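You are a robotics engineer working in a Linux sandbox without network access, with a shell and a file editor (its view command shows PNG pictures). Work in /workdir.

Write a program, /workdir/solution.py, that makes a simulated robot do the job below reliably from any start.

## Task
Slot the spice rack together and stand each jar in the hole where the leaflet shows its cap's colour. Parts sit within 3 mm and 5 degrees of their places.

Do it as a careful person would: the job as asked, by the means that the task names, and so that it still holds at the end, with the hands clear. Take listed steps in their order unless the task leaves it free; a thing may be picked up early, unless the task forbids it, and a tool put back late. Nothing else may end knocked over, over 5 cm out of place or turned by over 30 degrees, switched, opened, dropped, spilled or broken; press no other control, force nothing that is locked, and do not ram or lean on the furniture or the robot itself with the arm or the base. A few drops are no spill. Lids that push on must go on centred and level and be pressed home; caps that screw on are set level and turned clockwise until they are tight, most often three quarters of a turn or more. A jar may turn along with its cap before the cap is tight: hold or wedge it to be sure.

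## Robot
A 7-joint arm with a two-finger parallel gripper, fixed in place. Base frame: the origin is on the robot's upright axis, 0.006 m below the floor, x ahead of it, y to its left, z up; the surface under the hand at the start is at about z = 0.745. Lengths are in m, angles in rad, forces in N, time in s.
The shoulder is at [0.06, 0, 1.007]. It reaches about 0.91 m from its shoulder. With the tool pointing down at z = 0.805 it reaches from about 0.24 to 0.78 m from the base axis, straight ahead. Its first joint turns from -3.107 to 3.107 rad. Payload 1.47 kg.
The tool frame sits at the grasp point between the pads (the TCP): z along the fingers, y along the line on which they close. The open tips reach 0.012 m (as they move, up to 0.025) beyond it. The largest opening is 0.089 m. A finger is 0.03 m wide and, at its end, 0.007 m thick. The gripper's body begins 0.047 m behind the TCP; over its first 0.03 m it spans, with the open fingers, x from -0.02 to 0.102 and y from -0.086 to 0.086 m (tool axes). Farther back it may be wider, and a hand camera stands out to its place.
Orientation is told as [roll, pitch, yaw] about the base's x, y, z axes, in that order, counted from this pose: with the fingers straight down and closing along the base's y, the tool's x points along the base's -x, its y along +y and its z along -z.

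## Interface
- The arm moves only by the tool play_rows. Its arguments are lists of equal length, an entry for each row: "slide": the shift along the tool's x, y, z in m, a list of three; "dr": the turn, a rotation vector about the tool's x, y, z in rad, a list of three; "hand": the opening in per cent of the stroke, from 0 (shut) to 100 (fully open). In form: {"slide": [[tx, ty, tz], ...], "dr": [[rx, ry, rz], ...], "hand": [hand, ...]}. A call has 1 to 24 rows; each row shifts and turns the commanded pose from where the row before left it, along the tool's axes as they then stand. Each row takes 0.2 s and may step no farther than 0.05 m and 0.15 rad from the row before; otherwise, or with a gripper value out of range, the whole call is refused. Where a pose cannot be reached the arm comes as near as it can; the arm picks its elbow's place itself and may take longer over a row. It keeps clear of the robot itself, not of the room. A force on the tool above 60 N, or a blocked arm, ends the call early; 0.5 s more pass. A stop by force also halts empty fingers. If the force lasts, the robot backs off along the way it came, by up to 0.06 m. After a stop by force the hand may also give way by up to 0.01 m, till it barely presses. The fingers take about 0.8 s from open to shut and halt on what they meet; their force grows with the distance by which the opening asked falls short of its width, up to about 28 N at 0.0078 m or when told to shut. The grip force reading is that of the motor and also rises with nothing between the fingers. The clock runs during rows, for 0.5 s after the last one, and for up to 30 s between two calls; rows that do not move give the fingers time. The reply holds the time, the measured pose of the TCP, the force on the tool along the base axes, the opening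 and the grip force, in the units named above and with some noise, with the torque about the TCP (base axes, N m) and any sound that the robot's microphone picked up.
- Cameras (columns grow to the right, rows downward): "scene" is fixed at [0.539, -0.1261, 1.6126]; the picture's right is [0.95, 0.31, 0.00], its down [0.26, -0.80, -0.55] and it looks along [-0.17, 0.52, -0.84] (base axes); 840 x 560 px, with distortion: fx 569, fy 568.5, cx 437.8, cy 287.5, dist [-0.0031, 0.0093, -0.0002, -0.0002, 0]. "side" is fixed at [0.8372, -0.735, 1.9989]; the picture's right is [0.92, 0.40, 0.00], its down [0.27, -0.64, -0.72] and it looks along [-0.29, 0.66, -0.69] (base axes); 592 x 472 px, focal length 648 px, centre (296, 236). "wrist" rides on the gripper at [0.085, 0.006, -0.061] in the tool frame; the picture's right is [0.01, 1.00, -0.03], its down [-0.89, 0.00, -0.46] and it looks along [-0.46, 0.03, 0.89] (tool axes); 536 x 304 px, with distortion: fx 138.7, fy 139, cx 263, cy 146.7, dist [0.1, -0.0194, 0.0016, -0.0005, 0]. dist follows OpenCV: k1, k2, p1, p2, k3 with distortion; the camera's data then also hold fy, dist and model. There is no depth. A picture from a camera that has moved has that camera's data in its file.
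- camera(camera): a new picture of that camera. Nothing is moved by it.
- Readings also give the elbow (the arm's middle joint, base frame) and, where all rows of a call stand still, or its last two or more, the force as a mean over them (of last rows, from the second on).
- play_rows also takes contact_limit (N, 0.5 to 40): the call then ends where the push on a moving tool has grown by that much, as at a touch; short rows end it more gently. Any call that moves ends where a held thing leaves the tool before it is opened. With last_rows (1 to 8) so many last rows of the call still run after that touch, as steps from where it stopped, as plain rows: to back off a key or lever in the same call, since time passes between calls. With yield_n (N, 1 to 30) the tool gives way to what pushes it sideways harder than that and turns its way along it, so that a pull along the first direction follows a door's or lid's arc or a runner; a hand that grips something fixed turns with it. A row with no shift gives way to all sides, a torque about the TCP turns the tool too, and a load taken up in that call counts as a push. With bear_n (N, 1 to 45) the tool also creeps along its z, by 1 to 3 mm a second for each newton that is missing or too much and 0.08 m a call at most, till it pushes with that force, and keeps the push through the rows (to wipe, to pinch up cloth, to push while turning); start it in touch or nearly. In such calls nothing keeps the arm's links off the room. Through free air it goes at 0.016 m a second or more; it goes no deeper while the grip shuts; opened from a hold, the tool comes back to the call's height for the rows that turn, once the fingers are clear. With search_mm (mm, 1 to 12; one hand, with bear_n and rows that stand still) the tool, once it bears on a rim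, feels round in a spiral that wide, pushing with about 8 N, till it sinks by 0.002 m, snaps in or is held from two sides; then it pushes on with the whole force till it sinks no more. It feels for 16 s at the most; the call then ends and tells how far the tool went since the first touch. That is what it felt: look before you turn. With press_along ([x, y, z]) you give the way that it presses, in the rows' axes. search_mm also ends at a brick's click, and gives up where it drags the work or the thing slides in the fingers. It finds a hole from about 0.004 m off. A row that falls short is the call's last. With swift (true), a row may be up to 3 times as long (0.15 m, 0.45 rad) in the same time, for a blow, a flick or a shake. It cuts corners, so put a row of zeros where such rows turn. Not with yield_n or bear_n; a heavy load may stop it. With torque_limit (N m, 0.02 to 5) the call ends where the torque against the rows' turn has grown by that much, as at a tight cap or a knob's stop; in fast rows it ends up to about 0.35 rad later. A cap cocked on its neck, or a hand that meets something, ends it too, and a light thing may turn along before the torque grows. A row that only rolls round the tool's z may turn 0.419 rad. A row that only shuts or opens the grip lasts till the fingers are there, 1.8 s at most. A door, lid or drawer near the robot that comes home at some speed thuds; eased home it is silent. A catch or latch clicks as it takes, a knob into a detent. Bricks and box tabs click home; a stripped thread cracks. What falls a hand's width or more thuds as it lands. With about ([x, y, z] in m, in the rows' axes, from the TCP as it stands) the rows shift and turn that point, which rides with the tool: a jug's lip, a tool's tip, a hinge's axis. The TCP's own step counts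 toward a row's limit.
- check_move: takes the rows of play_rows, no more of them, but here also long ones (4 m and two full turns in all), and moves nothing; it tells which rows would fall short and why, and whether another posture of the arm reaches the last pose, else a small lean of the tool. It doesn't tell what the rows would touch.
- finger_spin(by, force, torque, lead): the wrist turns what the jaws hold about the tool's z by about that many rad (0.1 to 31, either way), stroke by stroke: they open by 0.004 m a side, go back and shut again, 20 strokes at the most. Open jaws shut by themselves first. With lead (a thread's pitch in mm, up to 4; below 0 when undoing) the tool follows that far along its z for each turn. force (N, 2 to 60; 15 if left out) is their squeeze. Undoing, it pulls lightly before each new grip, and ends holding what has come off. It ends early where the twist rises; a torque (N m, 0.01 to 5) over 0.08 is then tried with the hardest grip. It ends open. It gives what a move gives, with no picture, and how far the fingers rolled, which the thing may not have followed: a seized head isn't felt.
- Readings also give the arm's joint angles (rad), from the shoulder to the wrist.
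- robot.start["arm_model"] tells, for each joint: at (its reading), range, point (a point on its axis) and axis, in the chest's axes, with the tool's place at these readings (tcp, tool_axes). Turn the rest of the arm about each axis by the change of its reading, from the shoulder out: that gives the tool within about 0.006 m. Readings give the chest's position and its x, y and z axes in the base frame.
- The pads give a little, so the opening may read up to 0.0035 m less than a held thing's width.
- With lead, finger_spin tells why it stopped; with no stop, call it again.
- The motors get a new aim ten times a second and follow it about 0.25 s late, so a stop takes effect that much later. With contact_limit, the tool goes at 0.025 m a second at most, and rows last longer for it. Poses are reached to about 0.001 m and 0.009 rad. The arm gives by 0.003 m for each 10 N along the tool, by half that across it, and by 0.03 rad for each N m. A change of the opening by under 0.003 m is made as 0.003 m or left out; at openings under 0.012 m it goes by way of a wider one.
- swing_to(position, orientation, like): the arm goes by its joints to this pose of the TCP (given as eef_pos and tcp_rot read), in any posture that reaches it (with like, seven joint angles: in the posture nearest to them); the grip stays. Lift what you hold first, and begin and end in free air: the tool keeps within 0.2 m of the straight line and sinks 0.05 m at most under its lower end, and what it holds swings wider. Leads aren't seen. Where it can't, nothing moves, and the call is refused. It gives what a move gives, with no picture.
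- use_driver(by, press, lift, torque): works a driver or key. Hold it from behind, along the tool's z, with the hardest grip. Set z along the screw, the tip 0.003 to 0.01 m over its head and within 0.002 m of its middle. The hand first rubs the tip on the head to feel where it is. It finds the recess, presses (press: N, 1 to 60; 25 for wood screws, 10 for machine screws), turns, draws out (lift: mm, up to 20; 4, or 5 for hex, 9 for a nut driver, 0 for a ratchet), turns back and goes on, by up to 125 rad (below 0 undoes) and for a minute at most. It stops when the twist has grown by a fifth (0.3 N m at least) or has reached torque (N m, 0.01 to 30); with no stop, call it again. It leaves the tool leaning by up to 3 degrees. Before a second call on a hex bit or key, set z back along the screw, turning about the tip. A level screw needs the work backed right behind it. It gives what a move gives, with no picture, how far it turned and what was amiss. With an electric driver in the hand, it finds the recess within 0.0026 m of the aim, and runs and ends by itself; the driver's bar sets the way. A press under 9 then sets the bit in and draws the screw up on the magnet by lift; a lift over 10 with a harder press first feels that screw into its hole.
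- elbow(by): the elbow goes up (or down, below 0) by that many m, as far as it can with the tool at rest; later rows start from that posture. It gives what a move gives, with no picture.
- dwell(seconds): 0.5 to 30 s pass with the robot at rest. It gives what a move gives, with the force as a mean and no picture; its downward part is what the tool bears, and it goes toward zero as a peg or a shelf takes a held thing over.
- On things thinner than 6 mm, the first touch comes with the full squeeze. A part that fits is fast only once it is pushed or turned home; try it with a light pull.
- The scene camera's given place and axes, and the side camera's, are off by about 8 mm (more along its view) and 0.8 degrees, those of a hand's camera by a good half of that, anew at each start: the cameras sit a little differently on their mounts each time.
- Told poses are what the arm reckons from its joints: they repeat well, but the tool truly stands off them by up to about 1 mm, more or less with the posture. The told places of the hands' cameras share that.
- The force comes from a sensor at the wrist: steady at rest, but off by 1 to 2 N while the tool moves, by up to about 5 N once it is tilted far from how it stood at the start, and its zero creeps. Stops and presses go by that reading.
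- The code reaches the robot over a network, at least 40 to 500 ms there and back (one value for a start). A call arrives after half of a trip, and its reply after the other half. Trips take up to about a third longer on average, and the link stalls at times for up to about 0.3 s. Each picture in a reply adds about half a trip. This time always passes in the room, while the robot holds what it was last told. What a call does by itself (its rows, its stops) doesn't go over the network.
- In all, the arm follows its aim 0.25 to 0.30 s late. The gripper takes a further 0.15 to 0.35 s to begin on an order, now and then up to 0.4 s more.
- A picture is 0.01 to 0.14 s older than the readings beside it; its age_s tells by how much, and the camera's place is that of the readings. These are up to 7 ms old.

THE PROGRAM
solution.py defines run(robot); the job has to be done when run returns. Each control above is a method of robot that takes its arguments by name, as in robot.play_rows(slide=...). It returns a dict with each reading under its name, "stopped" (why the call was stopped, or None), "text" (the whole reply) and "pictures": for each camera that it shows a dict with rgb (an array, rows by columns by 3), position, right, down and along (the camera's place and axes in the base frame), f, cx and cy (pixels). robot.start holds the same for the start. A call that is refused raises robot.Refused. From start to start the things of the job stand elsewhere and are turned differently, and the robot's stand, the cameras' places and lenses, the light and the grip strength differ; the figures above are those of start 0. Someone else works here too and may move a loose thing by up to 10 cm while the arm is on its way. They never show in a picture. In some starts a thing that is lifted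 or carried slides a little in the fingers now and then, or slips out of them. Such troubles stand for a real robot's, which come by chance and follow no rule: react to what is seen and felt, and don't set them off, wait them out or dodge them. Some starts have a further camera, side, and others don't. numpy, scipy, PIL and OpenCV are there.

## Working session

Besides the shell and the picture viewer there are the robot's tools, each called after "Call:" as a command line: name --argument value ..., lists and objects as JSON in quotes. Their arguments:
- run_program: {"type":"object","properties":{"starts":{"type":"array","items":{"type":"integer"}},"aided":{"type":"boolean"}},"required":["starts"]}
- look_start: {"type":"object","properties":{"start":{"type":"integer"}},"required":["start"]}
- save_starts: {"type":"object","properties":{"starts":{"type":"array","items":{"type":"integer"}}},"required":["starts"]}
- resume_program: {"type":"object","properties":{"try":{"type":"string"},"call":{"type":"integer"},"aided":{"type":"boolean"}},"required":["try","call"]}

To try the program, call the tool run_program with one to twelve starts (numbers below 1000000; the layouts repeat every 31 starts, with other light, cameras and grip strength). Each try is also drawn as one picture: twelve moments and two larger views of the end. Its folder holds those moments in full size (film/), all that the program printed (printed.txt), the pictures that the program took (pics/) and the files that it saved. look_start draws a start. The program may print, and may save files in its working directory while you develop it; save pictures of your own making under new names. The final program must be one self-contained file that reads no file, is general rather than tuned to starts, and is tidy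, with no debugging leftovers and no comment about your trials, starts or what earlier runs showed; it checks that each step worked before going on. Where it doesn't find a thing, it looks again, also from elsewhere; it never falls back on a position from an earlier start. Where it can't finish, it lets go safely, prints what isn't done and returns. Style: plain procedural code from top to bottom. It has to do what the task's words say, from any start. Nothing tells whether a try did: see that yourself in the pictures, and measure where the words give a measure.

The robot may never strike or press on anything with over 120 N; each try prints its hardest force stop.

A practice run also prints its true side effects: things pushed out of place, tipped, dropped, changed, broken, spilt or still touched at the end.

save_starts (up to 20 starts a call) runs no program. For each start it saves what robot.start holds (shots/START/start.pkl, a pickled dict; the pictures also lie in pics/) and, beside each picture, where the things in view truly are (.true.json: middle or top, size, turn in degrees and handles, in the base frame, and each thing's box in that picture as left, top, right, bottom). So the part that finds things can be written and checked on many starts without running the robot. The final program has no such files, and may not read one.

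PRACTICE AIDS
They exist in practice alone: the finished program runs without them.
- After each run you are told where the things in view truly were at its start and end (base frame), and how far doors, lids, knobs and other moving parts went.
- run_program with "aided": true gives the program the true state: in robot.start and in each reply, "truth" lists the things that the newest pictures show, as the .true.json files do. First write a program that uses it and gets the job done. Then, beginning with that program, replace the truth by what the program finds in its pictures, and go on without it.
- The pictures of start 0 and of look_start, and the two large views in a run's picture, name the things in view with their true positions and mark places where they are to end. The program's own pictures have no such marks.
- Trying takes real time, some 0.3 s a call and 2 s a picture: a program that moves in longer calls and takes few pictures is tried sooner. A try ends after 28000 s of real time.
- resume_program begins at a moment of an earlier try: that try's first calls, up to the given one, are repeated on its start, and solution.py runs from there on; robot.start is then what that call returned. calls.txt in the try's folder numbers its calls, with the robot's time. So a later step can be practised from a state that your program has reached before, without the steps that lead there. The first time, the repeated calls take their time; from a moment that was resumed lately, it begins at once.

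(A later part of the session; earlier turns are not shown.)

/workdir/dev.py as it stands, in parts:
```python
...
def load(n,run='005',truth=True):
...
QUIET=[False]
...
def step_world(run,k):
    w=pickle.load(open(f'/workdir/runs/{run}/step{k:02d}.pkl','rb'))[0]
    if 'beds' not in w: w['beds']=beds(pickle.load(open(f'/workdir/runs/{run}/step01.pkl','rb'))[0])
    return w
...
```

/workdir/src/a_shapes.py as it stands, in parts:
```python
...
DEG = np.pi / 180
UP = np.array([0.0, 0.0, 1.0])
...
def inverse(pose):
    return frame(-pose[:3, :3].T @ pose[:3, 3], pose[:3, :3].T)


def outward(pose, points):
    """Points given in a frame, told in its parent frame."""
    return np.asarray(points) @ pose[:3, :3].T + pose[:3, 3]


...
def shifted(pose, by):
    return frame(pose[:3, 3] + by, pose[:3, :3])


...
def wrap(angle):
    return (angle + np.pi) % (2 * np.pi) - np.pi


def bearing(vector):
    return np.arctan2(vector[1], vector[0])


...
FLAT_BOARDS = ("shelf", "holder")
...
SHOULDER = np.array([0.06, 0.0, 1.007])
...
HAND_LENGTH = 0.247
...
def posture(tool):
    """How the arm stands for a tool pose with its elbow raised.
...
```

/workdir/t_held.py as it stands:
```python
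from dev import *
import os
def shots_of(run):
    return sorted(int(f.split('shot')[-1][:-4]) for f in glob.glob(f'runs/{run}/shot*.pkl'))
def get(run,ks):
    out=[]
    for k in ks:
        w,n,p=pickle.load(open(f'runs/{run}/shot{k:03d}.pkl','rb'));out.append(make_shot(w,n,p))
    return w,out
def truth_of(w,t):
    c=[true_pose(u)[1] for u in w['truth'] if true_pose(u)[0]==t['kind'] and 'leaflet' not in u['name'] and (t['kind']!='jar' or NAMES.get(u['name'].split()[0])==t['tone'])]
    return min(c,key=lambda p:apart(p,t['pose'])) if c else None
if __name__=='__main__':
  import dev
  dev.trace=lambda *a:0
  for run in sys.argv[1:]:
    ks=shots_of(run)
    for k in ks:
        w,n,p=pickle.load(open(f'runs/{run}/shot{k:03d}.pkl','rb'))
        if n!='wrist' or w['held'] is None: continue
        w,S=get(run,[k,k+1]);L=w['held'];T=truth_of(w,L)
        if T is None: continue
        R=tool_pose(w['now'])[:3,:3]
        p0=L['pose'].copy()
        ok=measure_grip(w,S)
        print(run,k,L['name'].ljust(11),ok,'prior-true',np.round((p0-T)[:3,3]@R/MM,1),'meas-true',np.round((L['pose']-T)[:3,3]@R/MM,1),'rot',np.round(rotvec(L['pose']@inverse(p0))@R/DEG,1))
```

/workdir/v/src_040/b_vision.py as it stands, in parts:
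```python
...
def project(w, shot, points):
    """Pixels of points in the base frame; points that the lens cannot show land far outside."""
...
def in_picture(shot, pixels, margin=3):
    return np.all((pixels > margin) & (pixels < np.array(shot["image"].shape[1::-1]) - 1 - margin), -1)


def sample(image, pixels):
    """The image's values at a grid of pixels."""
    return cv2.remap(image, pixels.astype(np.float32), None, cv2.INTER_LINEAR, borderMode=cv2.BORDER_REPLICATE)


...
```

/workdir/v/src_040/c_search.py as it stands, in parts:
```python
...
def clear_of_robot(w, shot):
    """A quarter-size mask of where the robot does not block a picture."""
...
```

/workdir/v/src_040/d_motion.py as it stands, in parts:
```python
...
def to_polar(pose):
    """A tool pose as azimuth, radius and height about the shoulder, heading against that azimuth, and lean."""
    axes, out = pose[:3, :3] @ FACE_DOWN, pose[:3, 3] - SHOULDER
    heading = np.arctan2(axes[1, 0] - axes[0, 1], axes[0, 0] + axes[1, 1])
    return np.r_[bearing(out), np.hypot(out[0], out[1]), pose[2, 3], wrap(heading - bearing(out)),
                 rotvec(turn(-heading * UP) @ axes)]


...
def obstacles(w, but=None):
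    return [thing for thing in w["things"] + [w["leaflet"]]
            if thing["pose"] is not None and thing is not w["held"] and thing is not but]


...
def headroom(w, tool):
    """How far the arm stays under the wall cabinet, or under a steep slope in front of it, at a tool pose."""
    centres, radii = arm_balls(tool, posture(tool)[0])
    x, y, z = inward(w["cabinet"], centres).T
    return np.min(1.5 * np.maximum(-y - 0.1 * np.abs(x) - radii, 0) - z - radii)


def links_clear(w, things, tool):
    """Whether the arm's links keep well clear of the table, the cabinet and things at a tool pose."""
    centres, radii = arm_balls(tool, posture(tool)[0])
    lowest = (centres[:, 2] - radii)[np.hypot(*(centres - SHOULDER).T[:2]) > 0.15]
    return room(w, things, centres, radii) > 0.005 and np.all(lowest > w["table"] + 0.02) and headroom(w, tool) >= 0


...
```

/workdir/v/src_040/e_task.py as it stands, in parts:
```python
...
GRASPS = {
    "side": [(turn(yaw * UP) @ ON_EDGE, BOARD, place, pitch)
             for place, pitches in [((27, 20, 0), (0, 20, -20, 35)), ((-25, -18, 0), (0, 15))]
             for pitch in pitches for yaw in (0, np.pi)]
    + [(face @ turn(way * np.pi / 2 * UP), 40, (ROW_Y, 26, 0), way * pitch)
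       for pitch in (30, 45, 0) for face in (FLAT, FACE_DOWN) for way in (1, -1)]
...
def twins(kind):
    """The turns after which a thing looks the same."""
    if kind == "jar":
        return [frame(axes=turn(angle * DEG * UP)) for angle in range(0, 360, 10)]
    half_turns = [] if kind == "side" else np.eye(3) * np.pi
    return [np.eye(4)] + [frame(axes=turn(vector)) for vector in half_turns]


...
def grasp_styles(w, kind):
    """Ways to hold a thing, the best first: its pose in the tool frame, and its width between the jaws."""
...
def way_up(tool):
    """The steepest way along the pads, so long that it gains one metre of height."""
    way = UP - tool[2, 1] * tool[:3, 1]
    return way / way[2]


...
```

Call:
run_program --starts '[22,23,24,25,26,27,28,29,30]' --aided true

```text
start 22: the program ran to its end; ended at 87 s after 29 calls; force stops 0; side effects: none; picture: runs/041_start22/film.png
truly, at the start (base frame, m): spice rack foot middle [0.339, 0.47, 0.754], turned -42.0 degrees; stepped side middle [0.082, 0.492, 0.806], turned 131.0 degrees; jar holder middle [0.046, 0.648, 0.764], turned 36.0 degrees; stepped side middle [0.194, 0.589, 0.806], turned 131.0 degrees; jar holder middle [0.496, 0.254, 0.764], turned 35.0 degrees; riser board middle [0.441, 0.299, 0.784], turned -132.0 degrees; step shelf middle [0.098, 0.587, 0.764], turned 41.0 degrees; basil jar middle [0.279, 0.369, 0.795], turned -161.0 degrees; chilli jar middle [0.389, 0.104, 0.788], turned -145.0 degrees; cumin jar middle [0.442, 0.536, 0.788], turned -144.0 degrees; sumac jar middle [0.532, 0.501, 0.788], turned -102.0 degrees; ginger jar middle [0.3, 0.253, 0.795], turned 175.0 degrees; paprika jar middle [0.166, 0.358, 0.795], turned 47.0 degrees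; garlic jar middle [0.209, 0.306, 0.795], turned 115.0 degrees; salt jar middle [0.253, 0.272, 0.795], turned 146.0 degrees; turmeric jar middle [0.344, 0.306, 0.795], turned 34.0 degrees
truly, at the end (base frame, m): spice rack foot middle [0.339, 0.47, 0.754], turned -42.0 degrees; stepped side middle [0.082, 0.492, 0.806], turned 131.0 degrees; jar holder middle [0.046, 0.648, 0.764], turned 36.0 degrees; stepped side middle [0.194, 0.589, 0.806], turned 131.0 degrees; jar holder middle [0.496, 0.254, 0.764], turned 35.0 degrees; riser board middle [0.441, 0.299, 0.784], turned -132.0 degrees; step shelf middle [0.098, 0.587, 0.764], turned 41.0 degrees; basil jar middle [0.279, 0.369, 0.795], turned -161.0 degrees; chilli jar middle [0.389, 0.104, 0.788], turned -145.0 degrees; cumin jar middle [0.442, 0.536, 0.788], turned -144.0 degrees; sumac jar middle [0.532, 0.501, 0.788], turned -102.0 degrees; ginger jar middle [0.3, 0.253, 0.795], turned 175.0 degrees; paprika jar middle [0.166, 0.358, 0.795], turned 47.0 degrees; garlic jar middle [0.209, 0.306, 0.795], turned 115.0 degrees; salt jar middle [0.253, 0.272, 0.795], turned 146.0 degrees; turmeric jar middle [0.344, 0.306, 0.795], turned 34.0 degrees
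CRASH SystemError('last step')

start 23: the program ran to its end; ended at 84 s after 29 calls; force stops 0; side effects: none; picture: runs/041_start23/film.png
truly, at the start (base frame, m): spice rack foot middle [0.527, 0.122, 0.751], turned -87.0 degrees; stepped side middle [0.334, 0.324, 0.806], turned 90.0 degrees; jar holder middle [0.415, 0.476, 0.762], turned 3.0 degrees; stepped side middle [0.492, 0.325, 0.806], turned 90.0 degrees; jar holder middle [0.414, 0.389, 0.762], turned -179.0 degrees; riser board middle [0.496, -0.062, 0.782], turned 179.0 degrees; step shelf middle [0.492, -0.134, 0.762], turned -180.0 degrees; basil jar middle [0.333, 0.127, 0.794], turned 127.0 degrees; chilli jar middle [0.371, -0.211, 0.786], turned -115.0 degrees; cumin jar middle [0.388, 0.117, 0.794], turned 124.0 degrees; garlic jar middle [0.396, 0.009, 0.794], turned -91.0 degrees; ginger jar middle [0.335, 0.046, 0.794], turned 94.0 degrees; paprika jar middle [0.694, 0.149, 0.786], turned -7.0 degrees; turmeric jar middle [0.381, 0.219, 0.794], turned 7.0 degrees; salt jar middle [0.335, 0.185, 0.794], turned -6.0 degrees; sumac jar middle [0.298, -0.09, 0.786], turned 10.0 degrees
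truly, at the end (base frame, m): spice rack foot middle [0.527, 0.122, 0.751], turned -87.0 degrees; stepped side middle [0.334, 0.324, 0.806], turned 90.0 degrees; jar holder middle [0.415, 0.476, 0.762], turned 3.0 degrees; stepped side middle [0.492, 0.325, 0.806], turned 90.0 degrees; jar holder middle [0.414, 0.389, 0.762], turned -179.0 degrees; riser board middle [0.496, -0.062, 0.782], turned 179.0 degrees; step shelf middle [0.492, -0.134, 0.762], turned -180.0 degrees; basil jar middle [0.333, 0.127, 0.794], turned 127.0 degrees; chilli jar middle [0.371, -0.211, 0.786], turned -115.0 degrees; cumin jar middle [0.388, 0.117, 0.794], turned 124.0 degrees; garlic jar middle [0.396, 0.009, 0.794], turned -91.0 degrees; ginger jar middle [0.335, 0.046, 0.794], turned 94.0 degrees; paprika jar middle [0.694, 0.149, 0.786], turned -7.0 degrees; turmeric jar middle [0.381, 0.219, 0.794], turned 7.0 degrees; salt jar middle [0.335, 0.185, 0.794], turned -6.0 degrees; sumac jar middle [0.298, -0.09, 0.786], turned 10.0 degrees
CRASH SystemError('last step')

start 24: the program ran to its end; ended at 80 s after 31 calls; force stops 0; side effects: none; picture: runs/041_start24/film.png
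truly, at the start (base frame, m): spice rack foot middle [0.441, 0.364, 0.75], turned -34.0 degrees; stepped side middle [0.187, 0.401, 0.802], turned 130.0 degrees; jar holder middle [0.265, 0.226, 0.76], turned 123.0 degrees; stepped side middle [0.301, 0.497, 0.802], turned 130.0 degrees; jar holder middle [0.206, 0.493, 0.76], turned 39.0 degrees; riser board middle [0.312, 0.274, 0.779], turned 133.0 degrees; step shelf middle [0.15, 0.557, 0.76], turned 36.0 degrees; basil jar middle [0.388, 0.059, 0.791], turned -166.0 degrees; chilli jar middle [0.497, 0.052, 0.791], turned 38.0 degrees; cumin jar middle [0.584, 0.395, 0.783], turned 162.0 degrees; sumac jar middle [0.484, 0.142, 0.791], turned -22.0 degrees; ginger jar middle [0.573, 0.135, 0.791], turned -71.0 degrees; paprika jar middle [0.705, 0.214, 0.783], turned 5.0 degrees; garlic jar middle [0.543, 0.073, 0.791], turned -61.0 degrees; salt jar middle [0.605, 0.211, 0.791], turned -70.0 degrees; turmeric jar middle [0.455, -0.002, 0.791], turned 75.0 degrees
truly, at the end (base frame, m): spice rack foot middle [0.441, 0.364, 0.75], turned -34.0 degrees; stepped side middle [0.187, 0.401, 0.802], turned 130.0 degrees; jar holder middle [0.265, 0.226, 0.76], turned 123.0 degrees; stepped side middle [0.301, 0.497, 0.802], turned 130.0 degrees; jar holder middle [0.206, 0.493, 0.76], turned 39.0 degrees; riser board middle [0.312, 0.274, 0.779], turned 133.0 degrees; step shelf middle [0.15, 0.557, 0.76], turned 36.0 degrees; basil jar middle [0.388, 0.059, 0.791], turned -166.0 degrees; chilli jar middle [0.497, 0.052, 0.791], turned 38.0 degrees; cumin jar middle [0.584, 0.395, 0.783], turned 162.0 degrees; sumac jar middle [0.484, 0.142, 0.791], turned -22.0 degrees; ginger jar middle [0.573, 0.135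, 0.791], turned -71.0 degrees; paprika jar middle [0.705, 0.214, 0.783], turned 5.0 degrees; garlic jar middle [0.543, 0.073, 0.791], turned -61.0 degrees; salt jar middle [0.605, 0.211, 0.791], turned -70.0 degrees; turmeric jar middle [0.455, -0.002, 0.791], turned 75.0 degrees
CRASH SystemError('last step')

start 25: the program ran to its end; ended at 92 s after 30 calls; force stops 0; side effects: none; picture: runs/041_start25/film.png
truly, at the start (base frame, m): spice rack foot middle [0.517, 0.255, 0.75], turned -86.0 degrees; stepped side middle [0.327, 0.439, 0.805], turned 92.0 degrees; jar holder middle [0.301, 0.252, 0.761], turned 82.0 degrees; stepped side middle [0.486, 0.433, 0.805], turned 93.0 degrees; jar holder middle [0.406, 0.51, 0.761], turned 11.0 degrees; riser board middle [0.37, 0.254, 0.781], turned 89.0 degrees; step shelf middle [0.4, 0.594, 0.761], turned 10.0 degrees; salt jar middle [0.47, -0.019, 0.793], turned 83.0 degrees; chilli jar middle [0.282, -0.033, 0.785], turned 40.0 degrees; cumin jar middle [0.674, -0.023, 0.785], turned 158.0 degrees; pepper jar middle [0.573, -0.047, 0.793], turned -118.0 degrees; ginger jar middle [0.564, 0.017, 0.793], turned -16.0 degrees; paprika jar middle [0.672, 0.06, 0.785], turned -43.0 degrees; sumac jar middle [0.382, 0.06, 0.793], turned 97.0 degrees; basil jar middle [0.285, 0.067, 0.785], turned 94.0 degrees; garlic jar middle [0.433, 0.039, 0.793], turned 162.0 degrees
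truly, at the end (base frame, m): spice rack foot middle [0.517, 0.255, 0.75], turned -86.0 degrees; stepped side middle [0.327, 0.439, 0.805], turned 92.0 degrees; jar holder middle [0.301, 0.252, 0.761], turned 82.0 degrees; stepped side middle [0.486, 0.433, 0.805], turned 93.0 degrees; jar holder middle [0.406, 0.51, 0.761], turned 11.0 degrees; riser board middle [0.37, 0.254, 0.781], turned 89.0 degrees; step shelf middle [0.4, 0.594, 0.761], turned 10.0 degrees; salt jar middle [0.47, -0.019, 0.793], turned 83.0 degrees; chilli jar middle [0.282, -0.033, 0.785], turned 40.0 degrees; cumin jar middle [0.674, -0.023, 0.785], turned 158.0 degrees; pepper jar middle [0.573, -0.047, 0.793], turned -118.0 degrees; ginger jar middle [0.564, 0.017, 0.793], turned -16.0 degrees; paprika jar middle [0.672, 0.06, 0.785], turned -43.0 degrees; sumac jar middle [0.382, 0.06, 0.793], turned 97.0 degrees; basil jar middle [0.285, 0.067, 0.785], turned 94.0 degrees; garlic jar middle [0.433, 0.039, 0.793], turned 162.0 degrees
CRASH SystemError('last step')

start 26: the program ran to its end; ended at 84 s after 32 calls; force stops 0; side effects: none; picture: runs/041_start26/film.png
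truly, at the start (base frame, m): spice rack foot middle [0.37, 0.388, 0.741], turned -42.0 degrees; stepped side middle [0.163, 0.451, 0.791], turned 133.0 degrees; jar holder middle [0.121, 0.605, 0.75], turned -134.0 degrees; stepped side middle [0.269, 0.55, 0.791], turned 133.0 degrees; jar holder middle [0.239, 0.261, 0.75], turned 133.0 degrees; riser board middle [0.291, 0.307, 0.769], turned 135.0 degrees; step shelf middle [0.174, 0.545, 0.75], turned -138.0 degrees; salt jar middle [0.599, 0.226, 0.78], turned -110.0 degrees; chilli jar middle [0.451, 0.017, 0.773], turned 126.0 degrees; cumin jar middle [0.684, 0.36, 0.773], turned 178.0 degrees; pepper jar middle [0.527, 0.15, 0.78], turned 145.0 degrees; ginger jar middle [0.486, 0.21, 0.78], turned 43.0 degrees; paprika jar middle [0.542, 0.456, 0.773], turned 25.0 degrees; sumac jar middle [0.552, 0.302, 0.78], turned 2.0 degrees; basil jar middle [0.367, 0.053, 0.773], turned 12.0 degrees; garlic jar middle [0.475, 0.138, 0.78], turned -152.0 degrees
truly, at the end (base frame, m): spice rack foot middle [0.37, 0.388, 0.741], turned -42.0 degrees; stepped side middle [0.163, 0.451, 0.791], turned 133.0 degrees; jar holder middle [0.121, 0.605, 0.75], turned -134.0 degrees; stepped side middle [0.269, 0.55, 0.791], turned 133.0 degrees; jar holder middle [0.239, 0.261, 0.75], turned 133.0 degrees; riser board middle [0.291, 0.307, 0.769], turned 135.0 degrees; step shelf middle [0.174, 0.545, 0.75], turned -138.0 degrees; salt jar middle [0.599, 0.226, 0.78], turned -110.0 degrees; chilli jar middle [0.451, 0.017, 0.773], turned 126.0 degrees; cumin jar middle [0.684, 0.36, 0.773], turned 178.0 degrees; pepper jar middle [0.527, 0.15, 0.78], turned 145.0 degrees; ginger jar middle [0.486, 0.21, 0.78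], turned 43.0 degrees; paprika jar middle [0.542, 0.456, 0.773], turned 25.0 degrees; sumac jar middle [0.552, 0.302, 0.78], turned 2.0 degrees; basil jar middle [0.367, 0.053, 0.773], turned 12.0 degrees; garlic jar middle [0.475, 0.138, 0.78], turned -152.0 degrees
CRASH SystemError('last step')

start 27: the program ran to its end; ended at 87 s after 29 calls; force stops 0; side effects: none; picture: runs/041_start27/film.png
truly, at the start (base frame, m): spice rack foot middle [0.488, 0.502, 0.749], turned -50.0 degrees; stepped side middle [0.282, 0.545, 0.798], turned 134.0 degrees; jar holder middle [0.237, 0.692, 0.759], turned -143.0 degrees; stepped side middle [0.383, 0.643, 0.798], turned 134.0 degrees; jar holder middle [0.37, 0.363, 0.759], turned 128.0 degrees; riser board middle [0.399, 0.406, 0.777], turned 123.0 degrees; step shelf middle [0.289, 0.631, 0.759], turned 42.0 degrees; basil jar middle [0.523, 0.204, 0.788], turned -56.0 degrees; chilli jar middle [0.691, 0.37, 0.788], turned 8.0 degrees; cumin jar middle [0.711, 0.508, 0.781], turned 131.0 degrees; sumac jar middle [0.704, 0.211, 0.781], turned 117.0 degrees; ginger jar middle [0.652, 0.278, 0.788], turned -125.0 degrees; paprika jar middle [0.589, 0.144, 0.788], turned 148.0 degrees; garlic jar middle [0.536, 0.237, 0.788], turned 30.0 degrees; salt jar middle [0.599, 0.282, 0.788], turned -18.0 degrees; turmeric jar middle [0.6, 0.194, 0.788], turned -60.0 degrees
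truly, at the end (base frame, m): spice rack foot middle [0.488, 0.502, 0.749], turned -50.0 degrees; stepped side middle [0.282, 0.545, 0.798], turned 134.0 degrees; jar holder middle [0.237, 0.692, 0.759], turned -143.0 degrees; stepped side middle [0.383, 0.643, 0.798], turned 134.0 degrees; jar holder middle [0.37, 0.363, 0.759], turned 128.0 degrees; riser board middle [0.399, 0.406, 0.777], turned 123.0 degrees; step shelf middle [0.289, 0.631, 0.759], turned 42.0 degrees; basil jar middle [0.523, 0.204, 0.788], turned -56.0 degrees; chilli jar middle [0.691, 0.37, 0.788], turned 8.0 degrees; cumin jar middle [0.711, 0.508, 0.781], turned 131.0 degrees; sumac jar middle [0.704, 0.211, 0.781], turned 117.0 degrees; ginger jar middle [0.652, 0.278, 0.788], turned -125.0 degrees; paprika jar middle [0.589, 0.144, 0.788], turned 148.0 degrees; garlic jar middle [0.536, 0.237, 0.788], turned 30.0 degrees; salt jar middle [0.599, 0.282, 0.788], turned -18.0 degrees; turmeric jar middle [0.6, 0.194, 0.788], turned -60.0 degrees
CRASH SystemError('last step')

start 28: the program ran to its end; ended at 85 s after 30 calls; force stops 0; side effects: none; picture: runs/041_start28/film.png
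truly, at the start (base frame, m): spice rack foot middle [0.257, 0.556, 0.756], turned -25.0 degrees; stepped side middle [0.014, 0.598, 0.804], turned 141.0 degrees; jar holder middle [-0.047, 0.734, 0.765], turned 44.0 degrees; stepped side middle [0.102, 0.706, 0.804], turned 141.0 degrees; jar holder middle [0.015, 0.689, 0.765], turned -131.0 degrees; riser board middle [0.143, 0.455, 0.783], turned 135.0 degrees; step shelf middle [0.098, 0.414, 0.765], turned -49.0 degrees; turmeric jar middle [0.39, 0.323, 0.794], turned 67.0 degrees; chilli jar middle [0.257, 0.221, 0.787], turned -5.0 degrees; cumin jar middle [0.36, 0.363, 0.794], turned 84.0 degrees; salt jar middle [0.261, 0.306, 0.794], turned -81.0 degrees; ginger jar middle [0.407, 0.401, 0.794], turned -36.0 degrees; paprika jar middle [0.552, 0.523, 0.787], turned -179.0 degrees; basil jar middle [0.375, 0.206, 0.787], turned -133.0 degrees; sumac jar middle [0.466, 0.441, 0.794], turned 56.0 degrees; garlic jar middle [0.331, 0.292, 0.794], turned -173.0 degrees
truly, at the end (base frame, m): spice rack foot middle [0.257, 0.556, 0.756], turned -25.0 degrees; stepped side middle [0.014, 0.598, 0.804], turned 141.0 degrees; jar holder middle [-0.047, 0.734, 0.765], turned 44.0 degrees; stepped side middle [0.102, 0.706, 0.804], turned 141.0 degrees; jar holder middle [0.015, 0.689, 0.765], turned -131.0 degrees; riser board middle [0.143, 0.455, 0.783], turned 135.0 degrees; step shelf middle [0.098, 0.414, 0.765], turned -49.0 degrees; turmeric jar middle [0.39, 0.323, 0.794], turned 67.0 degrees; chilli jar middle [0.257, 0.221, 0.787], turned -5.0 degrees; cumin jar middle [0.36, 0.363, 0.794], turned 84.0 degrees; salt jar middle [0.261, 0.306, 0.794], turned -81.0 degrees; ginger jar middle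 [0.407, 0.401, 0.794], turned -36.0 degrees; paprika jar middle [0.552, 0.523, 0.787], turned -179.0 degrees; basil jar middle [0.375, 0.206, 0.787], turned -133.0 degrees; sumac jar middle [0.466, 0.441, 0.794], turned 56.0 degrees; garlic jar middle [0.331, 0.292, 0.794], turned -173.0 degrees
CRASH SystemError('last step')

start 29: the program ran to its end; ended at 133 s after 43 calls; force stops 0; side effects: none; picture: runs/041_start29/film.png
truly, at the start (base frame, m): spice rack foot middle [0.406, 0.43, 0.747], turned -54.0 degrees; stepped side middle [0.206, 0.513, 0.797], turned 138.0 degrees; jar holder middle [0.251, 0.307, 0.756], turned -64.0 degrees; stepped side middle [0.303, 0.62, 0.797], turned 138.0 degrees; jar holder middle [0.208, 0.605, 0.756], turned -134.0 degrees; riser board middle [0.31, 0.345, 0.775], turned 127.0 degrees; step shelf middle [0.149, 0.657, 0.756], turned -138.0 degrees; pepper jar middle [0.764, 0.42, 0.779], turned -74.0 degrees; chilli jar middle [0.53, 0.291, 0.787], turned -80.0 degrees; cumin jar middle [0.423, 0.652, 0.779], turned 49.0 degrees; turmeric jar middle [0.47, 0.202, 0.787], turned 32.0 degrees; ginger jar middle [0.451, 0.129, 0.787], turned -121.0 degrees; paprika jar middle [0.587, 0.417, 0.779], turned 159.0 degrees; garlic jar middle [0.429, 0.081, 0.787], turned -180.0 degrees; salt jar middle [0.504, 0.167, 0.787], turned 136.0 degrees; basil jar middle [0.334, 0.157, 0.779], turned 132.0 degrees
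truly, at the end (base frame, m): spice rack foot middle [0.406, 0.43, 0.747], turned -54.0 degrees; stepped side middle [0.206, 0.513, 0.797], turned 138.0 degrees; jar holder middle [0.251, 0.307, 0.756], turned -64.0 degrees; stepped side middle [0.303, 0.62, 0.797], turned 138.0 degrees; jar holder middle [0.208, 0.605, 0.756], turned -134.0 degrees; riser board middle [0.31, 0.345, 0.775], turned 127.0 degrees; step shelf middle [0.149, 0.657, 0.756], turned -138.0 degrees; pepper jar middle [0.764, 0.42, 0.779], turned -74.0 degrees; chilli jar middle [0.53, 0.291, 0.787], turned -80.0 degrees; cumin jar middle [0.423, 0.652, 0.779], turned 49.0 degrees; turmeric jar middle [0.47, 0.202, 0.787], turned 32.0 degrees; ginger jar middle [0.451, 0.129, 0.787], turned -121.0 degrees; paprika jar middle [0.587, 0.417, 0.779], turned 159.0 degrees; garlic jar middle [0.429, 0.081, 0.787], turned -180.0 degrees; salt jar middle [0.504, 0.167, 0.787], turned 136.0 degrees; basil jar middle [0.334, 0.157, 0.779], turned 132.0 degrees
CRASH SystemError('last step')

start 30: the program ran to its end; ended at 83 s after 29 calls; force stops 0; side effects: none; picture: runs/041_start30/film.png
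truly, at the start (base frame, m): spice rack foot middle [0.391, 0.573, 0.752], turned -34.0 degrees; stepped side middle [0.184, 0.569, 0.803], turned 147.0 degrees; jar holder middle [0.281, 0.394, 0.762], turned 140.0 degrees; stepped side middle [0.263, 0.69, 0.803], turned 147.0 degrees; jar holder middle [0.172, 0.66, 0.762], turned -127.0 degrees; riser board middle [0.315, 0.448, 0.781], turned 145.0 degrees; step shelf middle [0.104, 0.703, 0.762], turned 59.0 degrees; salt jar middle [0.507, 0.357, 0.792], turned 54.0 degrees; chilli jar middle [0.497, 0.189, 0.792], turned 80.0 degrees; cumin jar middle [0.458, 0.314, 0.792], turned 78.0 degrees; pepper jar middle [0.533, 0.646, 0.784], turned -102.0 degrees; ginger jar middle [0.556, 0.326, 0.792], turned 35.0 degrees; paprika jar middle [0.698, 0.358, 0.784], turned 36.0 degrees; sumac jar middle [0.544, 0.451, 0.792], turned 78.0 degrees; basil jar middle [0.68, 0.54, 0.784], turned -52.0 degrees; garlic jar middle [0.521, 0.275, 0.792], turned 150.0 degrees
truly, at the end (base frame, m): spice rack foot middle [0.391, 0.573, 0.752], turned -34.0 degrees; stepped side middle [0.184, 0.569, 0.803], turned 147.0 degrees; jar holder middle [0.281, 0.394, 0.762], turned 140.0 degrees; stepped side middle [0.263, 0.69, 0.803], turned 147.0 degrees; jar holder middle [0.172, 0.66, 0.762], turned -127.0 degrees; riser board middle [0.315, 0.448, 0.781], turned 145.0 degrees; step shelf middle [0.104, 0.703, 0.762], turned 59.0 degrees; salt jar middle [0.507, 0.357, 0.792], turned 54.0 degrees; chilli jar middle [0.497, 0.189, 0.792], turned 80.0 degrees; cumin jar middle [0.458, 0.314, 0.792], turned 78.0 degrees; pepper jar middle [0.533, 0.646, 0.784], turned -102.0 degrees; ginger jar middle [0.556, 0.326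, 0.792], turned 35.0 degrees; paprika jar middle [0.698, 0.358, 0.784], turned 36.0 degrees; sumac jar middle [0.544, 0.451, 0.792], turned 78.0 degrees; basil jar middle [0.68, 0.54, 0.784], turned -52.0 degrees; garlic jar middle [0.521, 0.275, 0.792], turned 150.0 degrees
CRASH SystemError('last step')
```

```bash
cd /workdir && time python3 t_sim.py 041 && cat > /tmp/q.py <<'E'
import sys; sys.path.insert(0,'/workdir')
from t_held import *
QUIET[0]=True
for run,name in [('041_start27','black jar'),('041_start28','holder')]:
    w=step_world(run,1)
    print(run,'cab',w['cabinet'][:3,3],bearing(w['cabinet'][:3,0])/DEG,'leaflet',w['leaflet']['pose'][:3,3],'table',w['table'])
    for t in w['things']:
        if t['name']!=name: continue
        print(t['pose'][:3,3],to_polar(t['pose'])[:3])
        for rank,(grip,width) in enumerate(grasp_styles(w,t['kind'])):
            best=[]
            for tool in t['pose']@twins(t['kind'])@inverse(grip):
                if tool[2,2]>0.1: continue
                r=[]
                for at in (tool,shifted(tool,0.06*way_up(tool))):
                    _,st,bend,tw=posture(at); az,_,_,h=to_polar(at)[:4]
                    r+= [st,bend,h+wrap(tw-h),bearing(outward(at,-HAND_LENGTH*UP)-SHOULDER),headroom(w,at),links_clear(w,obstacles(w,t),at)]
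                best.append(r)
            best.sort(key=lambda r:r[6])
            print(rank,GRASPS[t['kind']][rank][2:],np.round(best[0],3))
E
python3 /tmp/q.py
```

```text
041_start22 0 0 0 0 0(10/2) 0 0 0 0 0 0 0 2 2 2 3 head 0 bend 0.52 29s []
041_start23 0 0 1 0 0 0 0 0 0 0 0 0 2 3 3 3 head 0 bend 0.34 28s []
041_start24 0 0 0 0 0(11/2) 0 0 0 0 0 0 0 2 2 2 3 head 0 bend 0.23 29s []
041_start25 0 0 1 0 0 0 0 3 0 0 0 0 3 3 3 3 head 0 bend 0.24 27s []
041_start26 0 0 0 0 0(8/1) 0 0 0 3 0 0 0 2 2 2 2 head 0 bend 0.42 31s []
041_start27 2 0 0 0 0(6/1) 0 3 3 5 0 0 0 2 2 2 head 134 bend 0.41 89s ['black jar: no plan']
041_start28 0 0 0 0 0(3/0) 0 0 0 0 0 3 2 2 2 1 head 0 bend 0.35 33s ['holder: no plan']
041_start29 0 0 0 0 0(8/1) 0 5 0 3 0 0 0 2 2 2 7 head 1 bend 0.20 29s []
041_start30 2 0 0 1 0(8/1) 0 3 3 3 5 3 3 2 6 2 2 head 45 bend 0.18 24s []
041_start27 cab [0.631 0.603 1.291] -40.859193443237594 leaflet [0.723 0.709 0.877] table 0.7405711250305286
[0.819 0.447 0.78 ] [0.532 0.881 0.78 ]
0 ((0, 0, 18), 0) [ 0.807  0.983 -1.512  0.532  0.173  1.     0.813  0.994 -1.512  0.532  0.113  1.   ]
1 ((0, 0, 36), 0) [ 0.808  0.987 -1.512  0.532  0.156  1.     0.815  0.996 -1.512  0.532  0.096  1.   ]
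2 ((0, 0, 39), 0) [ 0.808  0.987 -1.512  0.532  0.153  1.     0.816  0.996 -1.512  0.532  0.093  1.   ]
3 ((0, 0, 31), 20) [0.721 0.841 0.074 0.526 0.189 1.    0.725 0.883 0.072 0.526 0.129 1.   ]
4 ((0, 0, 31), -20) [ 0.721  0.841 -3.067  0.526  0.189  1.     0.725  0.883 -3.069  0.526  0.129  1.   ]
5 ((0, 0, 31), 35) [0.67  0.614 0.102 0.52  0.31  1.    0.67  0.682 0.095 0.52  0.25  1.   ]
6 ((0, 0, 31), 45) [0.646 0.369 0.155 0.517 0.391 1.    0.643 0.415 0.144 0.517 0.331 1.   ]
7 ((4, 0, 15), -45) [ 0.644  0.322 -2.972  0.516  0.412  1.     0.64   0.365 -2.985  0.516  0.352  1.   ]
8 ((4, 0, 15), -30) [ 0.682  0.685 -3.05   0.522  0.29   1.     0.682  0.746 -3.055  0.522  0.23   1.   ]
9 ((-2, 0, 15), 65) [ 0.633 -0.23  -2.863  0.575  0.476  1.     0.62  -0.222 -2.784  0.575  0.419  1.   ]
10 ((0, 0, 31), 55) [0.635 0.024 1.335 0.513 0.45  1.    0.626 0.063 0.822 0.513 0.39  1.   ]
11 ((0, 0, 0), -90) [ 0.638 -0.588 -0.098  0.508  0.629  0.     0.626 -0.572 -0.101  0.508  0.569  0.   ]
12 ((0, 0, 0), 90) [ 0.638 -0.588  3.044  0.508  0.629  0.     0.626 -0.572  3.04   0.508  0.569  0.   ]
13 ((2, 0, 0), -65) [ 0.663  0.069  2.399  0.575  0.505  0.     0.623 -0.228  0.331  0.575  0.429  1.   ]
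real	2m51.813s
user	5m17.402s
sys	0m0.292s
Traceback (most recent call last):
  File "/tmp/q.py", line 20, in <module>
    print(rank,GRASPS[t['kind']][rank][2:],np.round(best[0],3))
                                                    ~~~~^^^
IndexError: list index out of range
```

```bash
cd /workdir && sed -i 's/            best.sort(key=lambda r:r\[6\])/            if not best: continue\n            best.sort(key=lambda r:r[6])/; s/print(rank,GRASPS\[t\[.kind.\]\]\[rank\]\[2:\],np.round(best\[0\],3))/[print(rank,GRASPS[t["kind"]][rank][2:],np.round(b,3)) for b in best[:1 if t["kind"]=="jar" else 2]]/; s/(.041_start27.,.black jar.),//' /tmp/q.py && python3 /tmp/q.py
```

```text
041_start28 cab [0.331 0.708 1.297] -51.24548042709991 leaflet [0.44  0.795 0.883] table 0.747491620366215
[-0.046  0.734  0.765] [1.714 0.741 0.765]
0 ((26, 0, 2), 0) [0.652 0.974 2.173 1.741 0.55  1.    0.656 0.991 2.173 1.741 0.49  1.   ]
0 ((26, 0, 2), 0) [ 0.68   0.974 -0.916  1.689  0.477  1.     0.685  0.99  -0.916  1.689  0.417  1.   ]
1 ((0, 0, 2), 0) [0.666 0.974 2.2   1.714 0.513 1.    0.67  0.99  2.2   1.714 0.453 1.   ]
1 ((0, 0, 2), 0) [ 0.666  0.974 -0.942  1.714  0.513  1.     0.67   0.99  -0.942  1.714  0.453  1.   ]
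2 ((-26, 0, 2), 0) [ 0.652  0.974 -0.969  1.741  0.55   1.     0.656  0.991 -0.969  1.741  0.49   1.   ]
2 ((-26, 0, 2), 0) [0.68  0.974 2.226 1.689 0.477 1.    0.685 0.99  2.226 1.689 0.417 1.   ]
3 ((45, 0, 2), 0) [0.642 0.947 2.153 1.761 0.575 1.    0.647 0.985 2.153 1.761 0.515 1.   ]
3 ((45, 0, 2), 0) [ 0.691  0.974 -0.898  1.67   0.45   1.     0.695  0.99  -0.898  1.67   0.39   1.   ]
4 ((-45, 0, 2), 0) [ 0.642  0.947 -0.989  1.761  0.575  1.     0.647  0.985 -0.989  1.761  0.515  1.   ]
4 ((-45, 0, 2), 0) [0.691 0.974 2.244 1.67  0.45  1.    0.695 0.99  2.244 1.67  0.39  1.   ]
5 ((26, 0, 2), 15) [ 0.642  0.856 -1.08   1.763  0.565  1.     0.645  0.907 -1.051  1.763  0.51   1.   ]
5 ((26, 0, 2), 15) [0.693 0.978 2.273 1.669 0.457 1.    0.698 0.979 2.257 1.669 0.397 1.   ]
6 ((0, 0, 2), 15) [ 0.629  0.812 -1.133  1.792  0.593  1.     0.632  0.867 -1.104  1.792  0.538  1.   ]
6 ((0, 0, 2), 15) [0.708 0.979 2.295 1.645 0.421 1.    0.713 0.98  2.28  1.645 0.361 1.   ]
7 ((-26, 0, 2), 15) [ 0.617  0.78  -1.181  1.821  0.622  1.     0.62   0.84  -1.15   1.821  0.568  1.   ]
7 ((-26, 0, 2), 15) [0.724 0.98  2.318 1.622 0.385 1.    0.729 0.98  2.303 1.622 0.325 1.   ]
8 ((45, 0, 2), 15) [ 0.652  0.896 -1.037  1.743  0.538  1.     0.654  0.928 -1.017  1.743  0.485  1.   ]
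8 ((45, 0, 2), 15) [0.682 0.977 2.255 1.687 0.484 1.    0.687 0.978 2.239 1.687 0.424 1.   ]
9 ((-45, 0, 2), 15) [ 0.608  0.762 -1.215  1.844  0.643  1.     0.611  0.824 -1.182  1.844  0.589  1.   ]
9 ((-45, 0, 2), 15) [0.736 0.981 2.333 1.605 0.358 1.    0.74  0.981 2.319 1.605 0.298 1.   ]
10 ((26, 0, 8.3), 0) [0.652 0.976 2.173 1.741 0.544 1.    0.657 0.992 2.173 1.741 0.484 1.   ]
10 ((26, 0, 8.3), 0) [ 0.68   0.976 -0.916  1.689  0.471  1.     0.685  0.991 -0.916  1.689  0.411  1.   ]
11 ((0, 0, 8.3), 0) [ 0.666  0.976 -0.942  1.714  0.507  1.     0.671  0.992 -0.942  1.714  0.447  1.   ]
11 ((0, 0, 8.3), 0) [0.666 0.976 2.2   1.714 0.507 1.    0.671 0.992 2.2   1.714 0.447 1.   ]
12 ((-26, 0, 8.3), 0) [ 0.652  0.976 -0.969  1.741  0.544  1.     0.657  0.992 -0.969  1.741  0.484  1.   ]
12 ((-26, 0, 8.3), 0) [0.68  0.976 2.226 1.689 0.471 1.    0.685 0.991 2.226 1.689 0.411 1.   ]
13 ((45, 0, 8.3), 0) [0.642 0.951 2.153 1.761 0.569 1.    0.647 0.988 2.153 1.761 0.509 1.   ]
13 ((45, 0, 8.3), 0) [ 0.691  0.976 -0.898  1.67   0.445  1.     0.696  0.991 -0.898  1.67   0.385  1.   ]
14 ((-45, 0, 8.3), 0) [ 0.642  0.951 -0.989  1.761  0.569  1.     0.647  0.988 -0.989  1.761  0.509  1.   ]
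14 ((-45, 0, 8.3), 0) [0.691 0.976 2.244 1.67  0.445 1.    0.696 0.991 2.244 1.67  0.385 1.   ]
[0.015 0.689 0.765] [1.635 0.69  0.765]
0 ((26, 0, 2), 0) [0.598 0.85  2.335 1.66  0.531 1.    0.603 0.906 2.335 1.66  0.471 1.   ]
0 ((26, 0, 2), 0) [ 0.632  0.92  -0.757  1.611  0.458  1.     0.637  0.962 -0.757  1.611  0.398  1.   ]
1 ((0, 0, 2), 0) [0.615 0.882 2.36  1.635 0.494 1.    0.619 0.932 2.36  1.635 0.434 1.   ]
1 ((0, 0, 2), 0) [ 0.615  0.882 -0.781  1.635  0.494  1.     0.619  0.932 -0.781  1.635  0.434  1.   ]
2 ((-26, 0, 2), 0) [ 0.598  0.85  -0.807  1.66   0.531  1.     0.603  0.906 -0.807  1.66   0.471  1.   ]
2 ((-26, 0, 2), 0) [0.632 0.92  2.384 1.611 0.458 1.    0.637 0.962 2.384 1.611 0.398 1.   ]
3 ((45, 0, 2), 0) [0.586 0.828 2.316 1.68  0.557 1.    0.591 0.888 2.316 1.68  0.497 1.   ]
3 ((45, 0, 2), 0) [ 0.645  0.956 -0.741  1.594  0.432  1.     0.649  0.991 -0.741  1.594  0.372  1.   ]
4 ((-45, 0, 2), 0) [ 0.586  0.828 -0.826  1.68   0.557  1.     0.591  0.888 -0.826  1.68   0.497  1.   ]
4 ((-45, 0, 2), 0) [0.645 0.956 2.401 1.594 0.432 1.    0.649 0.991 2.401 1.594 0.372 1.   ]
5 ((26, 0, 2), 15) [ 0.586  0.677 -0.983  1.681  0.552  1.     0.589  0.751 -0.949  1.681  0.497  1.   ]
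5 ((26, 0, 2), 15) [0.647 0.983 2.427 1.593 0.439 1.    0.653 0.982 2.409 1.593 0.379 1.   ]
6 ((0, 0, 2), 15) [ 0.57   0.645 -1.029  1.709  0.58   1.     0.573  0.724 -0.992  1.709  0.527  1.   ]
6 ((0, 0, 2), 15) [0.665 0.985 2.444 1.571 0.402 1.    0.67  0.983 2.431 1.571 0.342 1.   ]
7 ((-26, 0, 2), 15) [ 0.555  0.618 -1.076  1.738  0.609  1.     0.558  0.701 -1.034  1.738  0.556  1.   ]
7 ((-26, 0, 2), 15) [0.684 0.986 2.464 1.55  0.366 1.    0.689 0.984 2.451 1.55  0.306 1.   ]
8 ((45, 0, 2), 15) [ 0.598  0.703 -0.949  1.662  0.531  1.     0.601  0.774 -0.919  1.662  0.476  1.   ]
8 ((45, 0, 2), 15) [0.635 0.967 2.432 1.61  0.465 1.    0.64  0.983 2.411 1.61  0.405 1.   ]
9 ((-45, 0, 2), 15) [ 0.544  0.599 -1.111  1.76   0.63   1.     0.547  0.686 -1.066  1.76   0.577  1.   ]
9 ((-45, 0, 2), 15) [0.697 0.986 2.479 1.536 0.34  1.    0.702 0.984 2.466 1.536 0.28  1.   ]
10 ((26, 0, 8.3), 0) [0.598 0.855 2.335 1.66  0.525 1.    0.603 0.911 2.335 1.66  0.465 1.   ]
10 ((26, 0, 8.3), 0) [ 0.632  0.924 -0.757  1.611  0.452  1.     0.637  0.966 -0.757  1.611  0.392  1.   ]
11 ((0, 0, 8.3), 0) [0.615 0.887 2.36  1.635 0.489 1.    0.62  0.937 2.36  1.635 0.429 1.   ]
11 ((0, 0, 8.3), 0) [ 0.615  0.887 -0.781  1.635  0.489  1.     0.62   0.937 -0.781  1.635  0.429  1.   ]
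12 ((-26, 0, 8.3), 0) [ 0.598  0.855 -0.807  1.66   0.525  1.     0.603  0.911 -0.807  1.66   0.465  1.   ]
12 ((-26, 0, 8.3), 0) [0.632 0.924 2.384 1.611 0.452 1.    0.637 0.966 2.384 1.611 0.392 1.   ]
13 ((45, 0, 8.3), 0) [0.586 0.834 2.316 1.68  0.551 1.    0.592 0.894 2.316 1.68  0.491 1.   ]
13 ((45, 0, 8.3), 0) [ 0.645  0.96  -0.741  1.594  0.426  1.     0.65   0.992 -0.741  1.594  0.366  1.   ]
14 ((-45, 0, 8.3), 0) [ 0.586  0.834 -0.826  1.68   0.551  1.     0.592  0.894 -0.826  1.68   0.491  1.   ]
14 ((-45, 0, 8.3), 0) [0.645 0.96  2.401 1.594 0.426 1.    0.65  0.992 2.401 1.594 0.366 1.   ]
```

```bash
cd /workdir && cat > /tmp/q2.py <<'E'
import sys; sys.path.insert(0,'/workdir')
from t_held import *
from PIL import Image
QUIET[0]=True
ims=[]
for run in ['039_start141','039_start142']:
    ks=shots_of(run)
    w1=step_world(run,1)
    c7=pickle.load(open(f'runs/{run}/step07.pkl','rb'))[1]
    w,S=get(run,[k for k in ks if k>c7][:40])
    w1['mount']=w['mount']
    for t in w1['things']:
        if t['kind'] in FLAT_BOARDS:
            gx,gy=np.meshgrid(np.arange(-170,170,0.5),np.arange(-60,60,0.5))
            grid=outward(t['pose'],np.stack([gx,gy,0*gx-3],-1)*w['mm'])
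            L=[]
            for s in S:
                px=project(w,s,grid);seen=in_picture(s,px)*sample(clear_of_robot(w,s),px/4)>0.9
                if s['name']!='scene': continue
                c=sample(s['image'],px);c[~seen]=np.nan;L.append(c)
            im=np.clip(np.nan_to_num(np.nanmedian(L,0))*300,0,255).astype(np.uint8)
            for x in range(-150,151,50): cv2.line(im,(int((x+170)*2),0),(int((x+170)*2),12),(0,255,0),1)
            ims.append(im)
Image.fromarray(np.vstack([np.hstack(ims[i::3]) for i in range(3)])).save('/tmp/b.png')
E
python3 /tmp/q2.py 2>&1 | tail -3; for l in $(seq 0 30); do echo -n "$l: "; for d in $(ls -d runs/03[3-9]* runs/041*); do n=${d##*start}; n=${n%%_*}; [ $((n%31)) = $l ] && [ -f $d/step01.pkl ] && echo -n "${d#runs/} "; done; echo; done
```

```text
/tmp/q2.py:21: RuntimeWarning: All-NaN slice encountered
  im=np.clip(np.nan_to_num(np.nanmedian(L,0))*300,0,255).astype(np.uint8)
0: 039_start124 
1: 036_start94 
2: 039_start126 
3: 039_start127 
4: 036_start97 038_start97 
5: 039_start129 
6: 036_start99 039_start130 
7: 036_start100 
8: 038_start101 
9: 036_start102 
10: 036_start103 039_start134 
11: 038_start104 
12: 
13: 039_start137 
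14: 039_start138 
15: 038_start108 
16: 039_start140 
17: 039_start141 
18: 039_start142 
19: 038_start112 
20: 038_start113 
21: 039_start145 
22: 041_start22 
23: 041_start23 
24: 041_start24 
25: 041_start25 
26: 041_start26 
27: 041_start27 
28: 041_start28 
29: 041_start29 
30: 041_start30 
```

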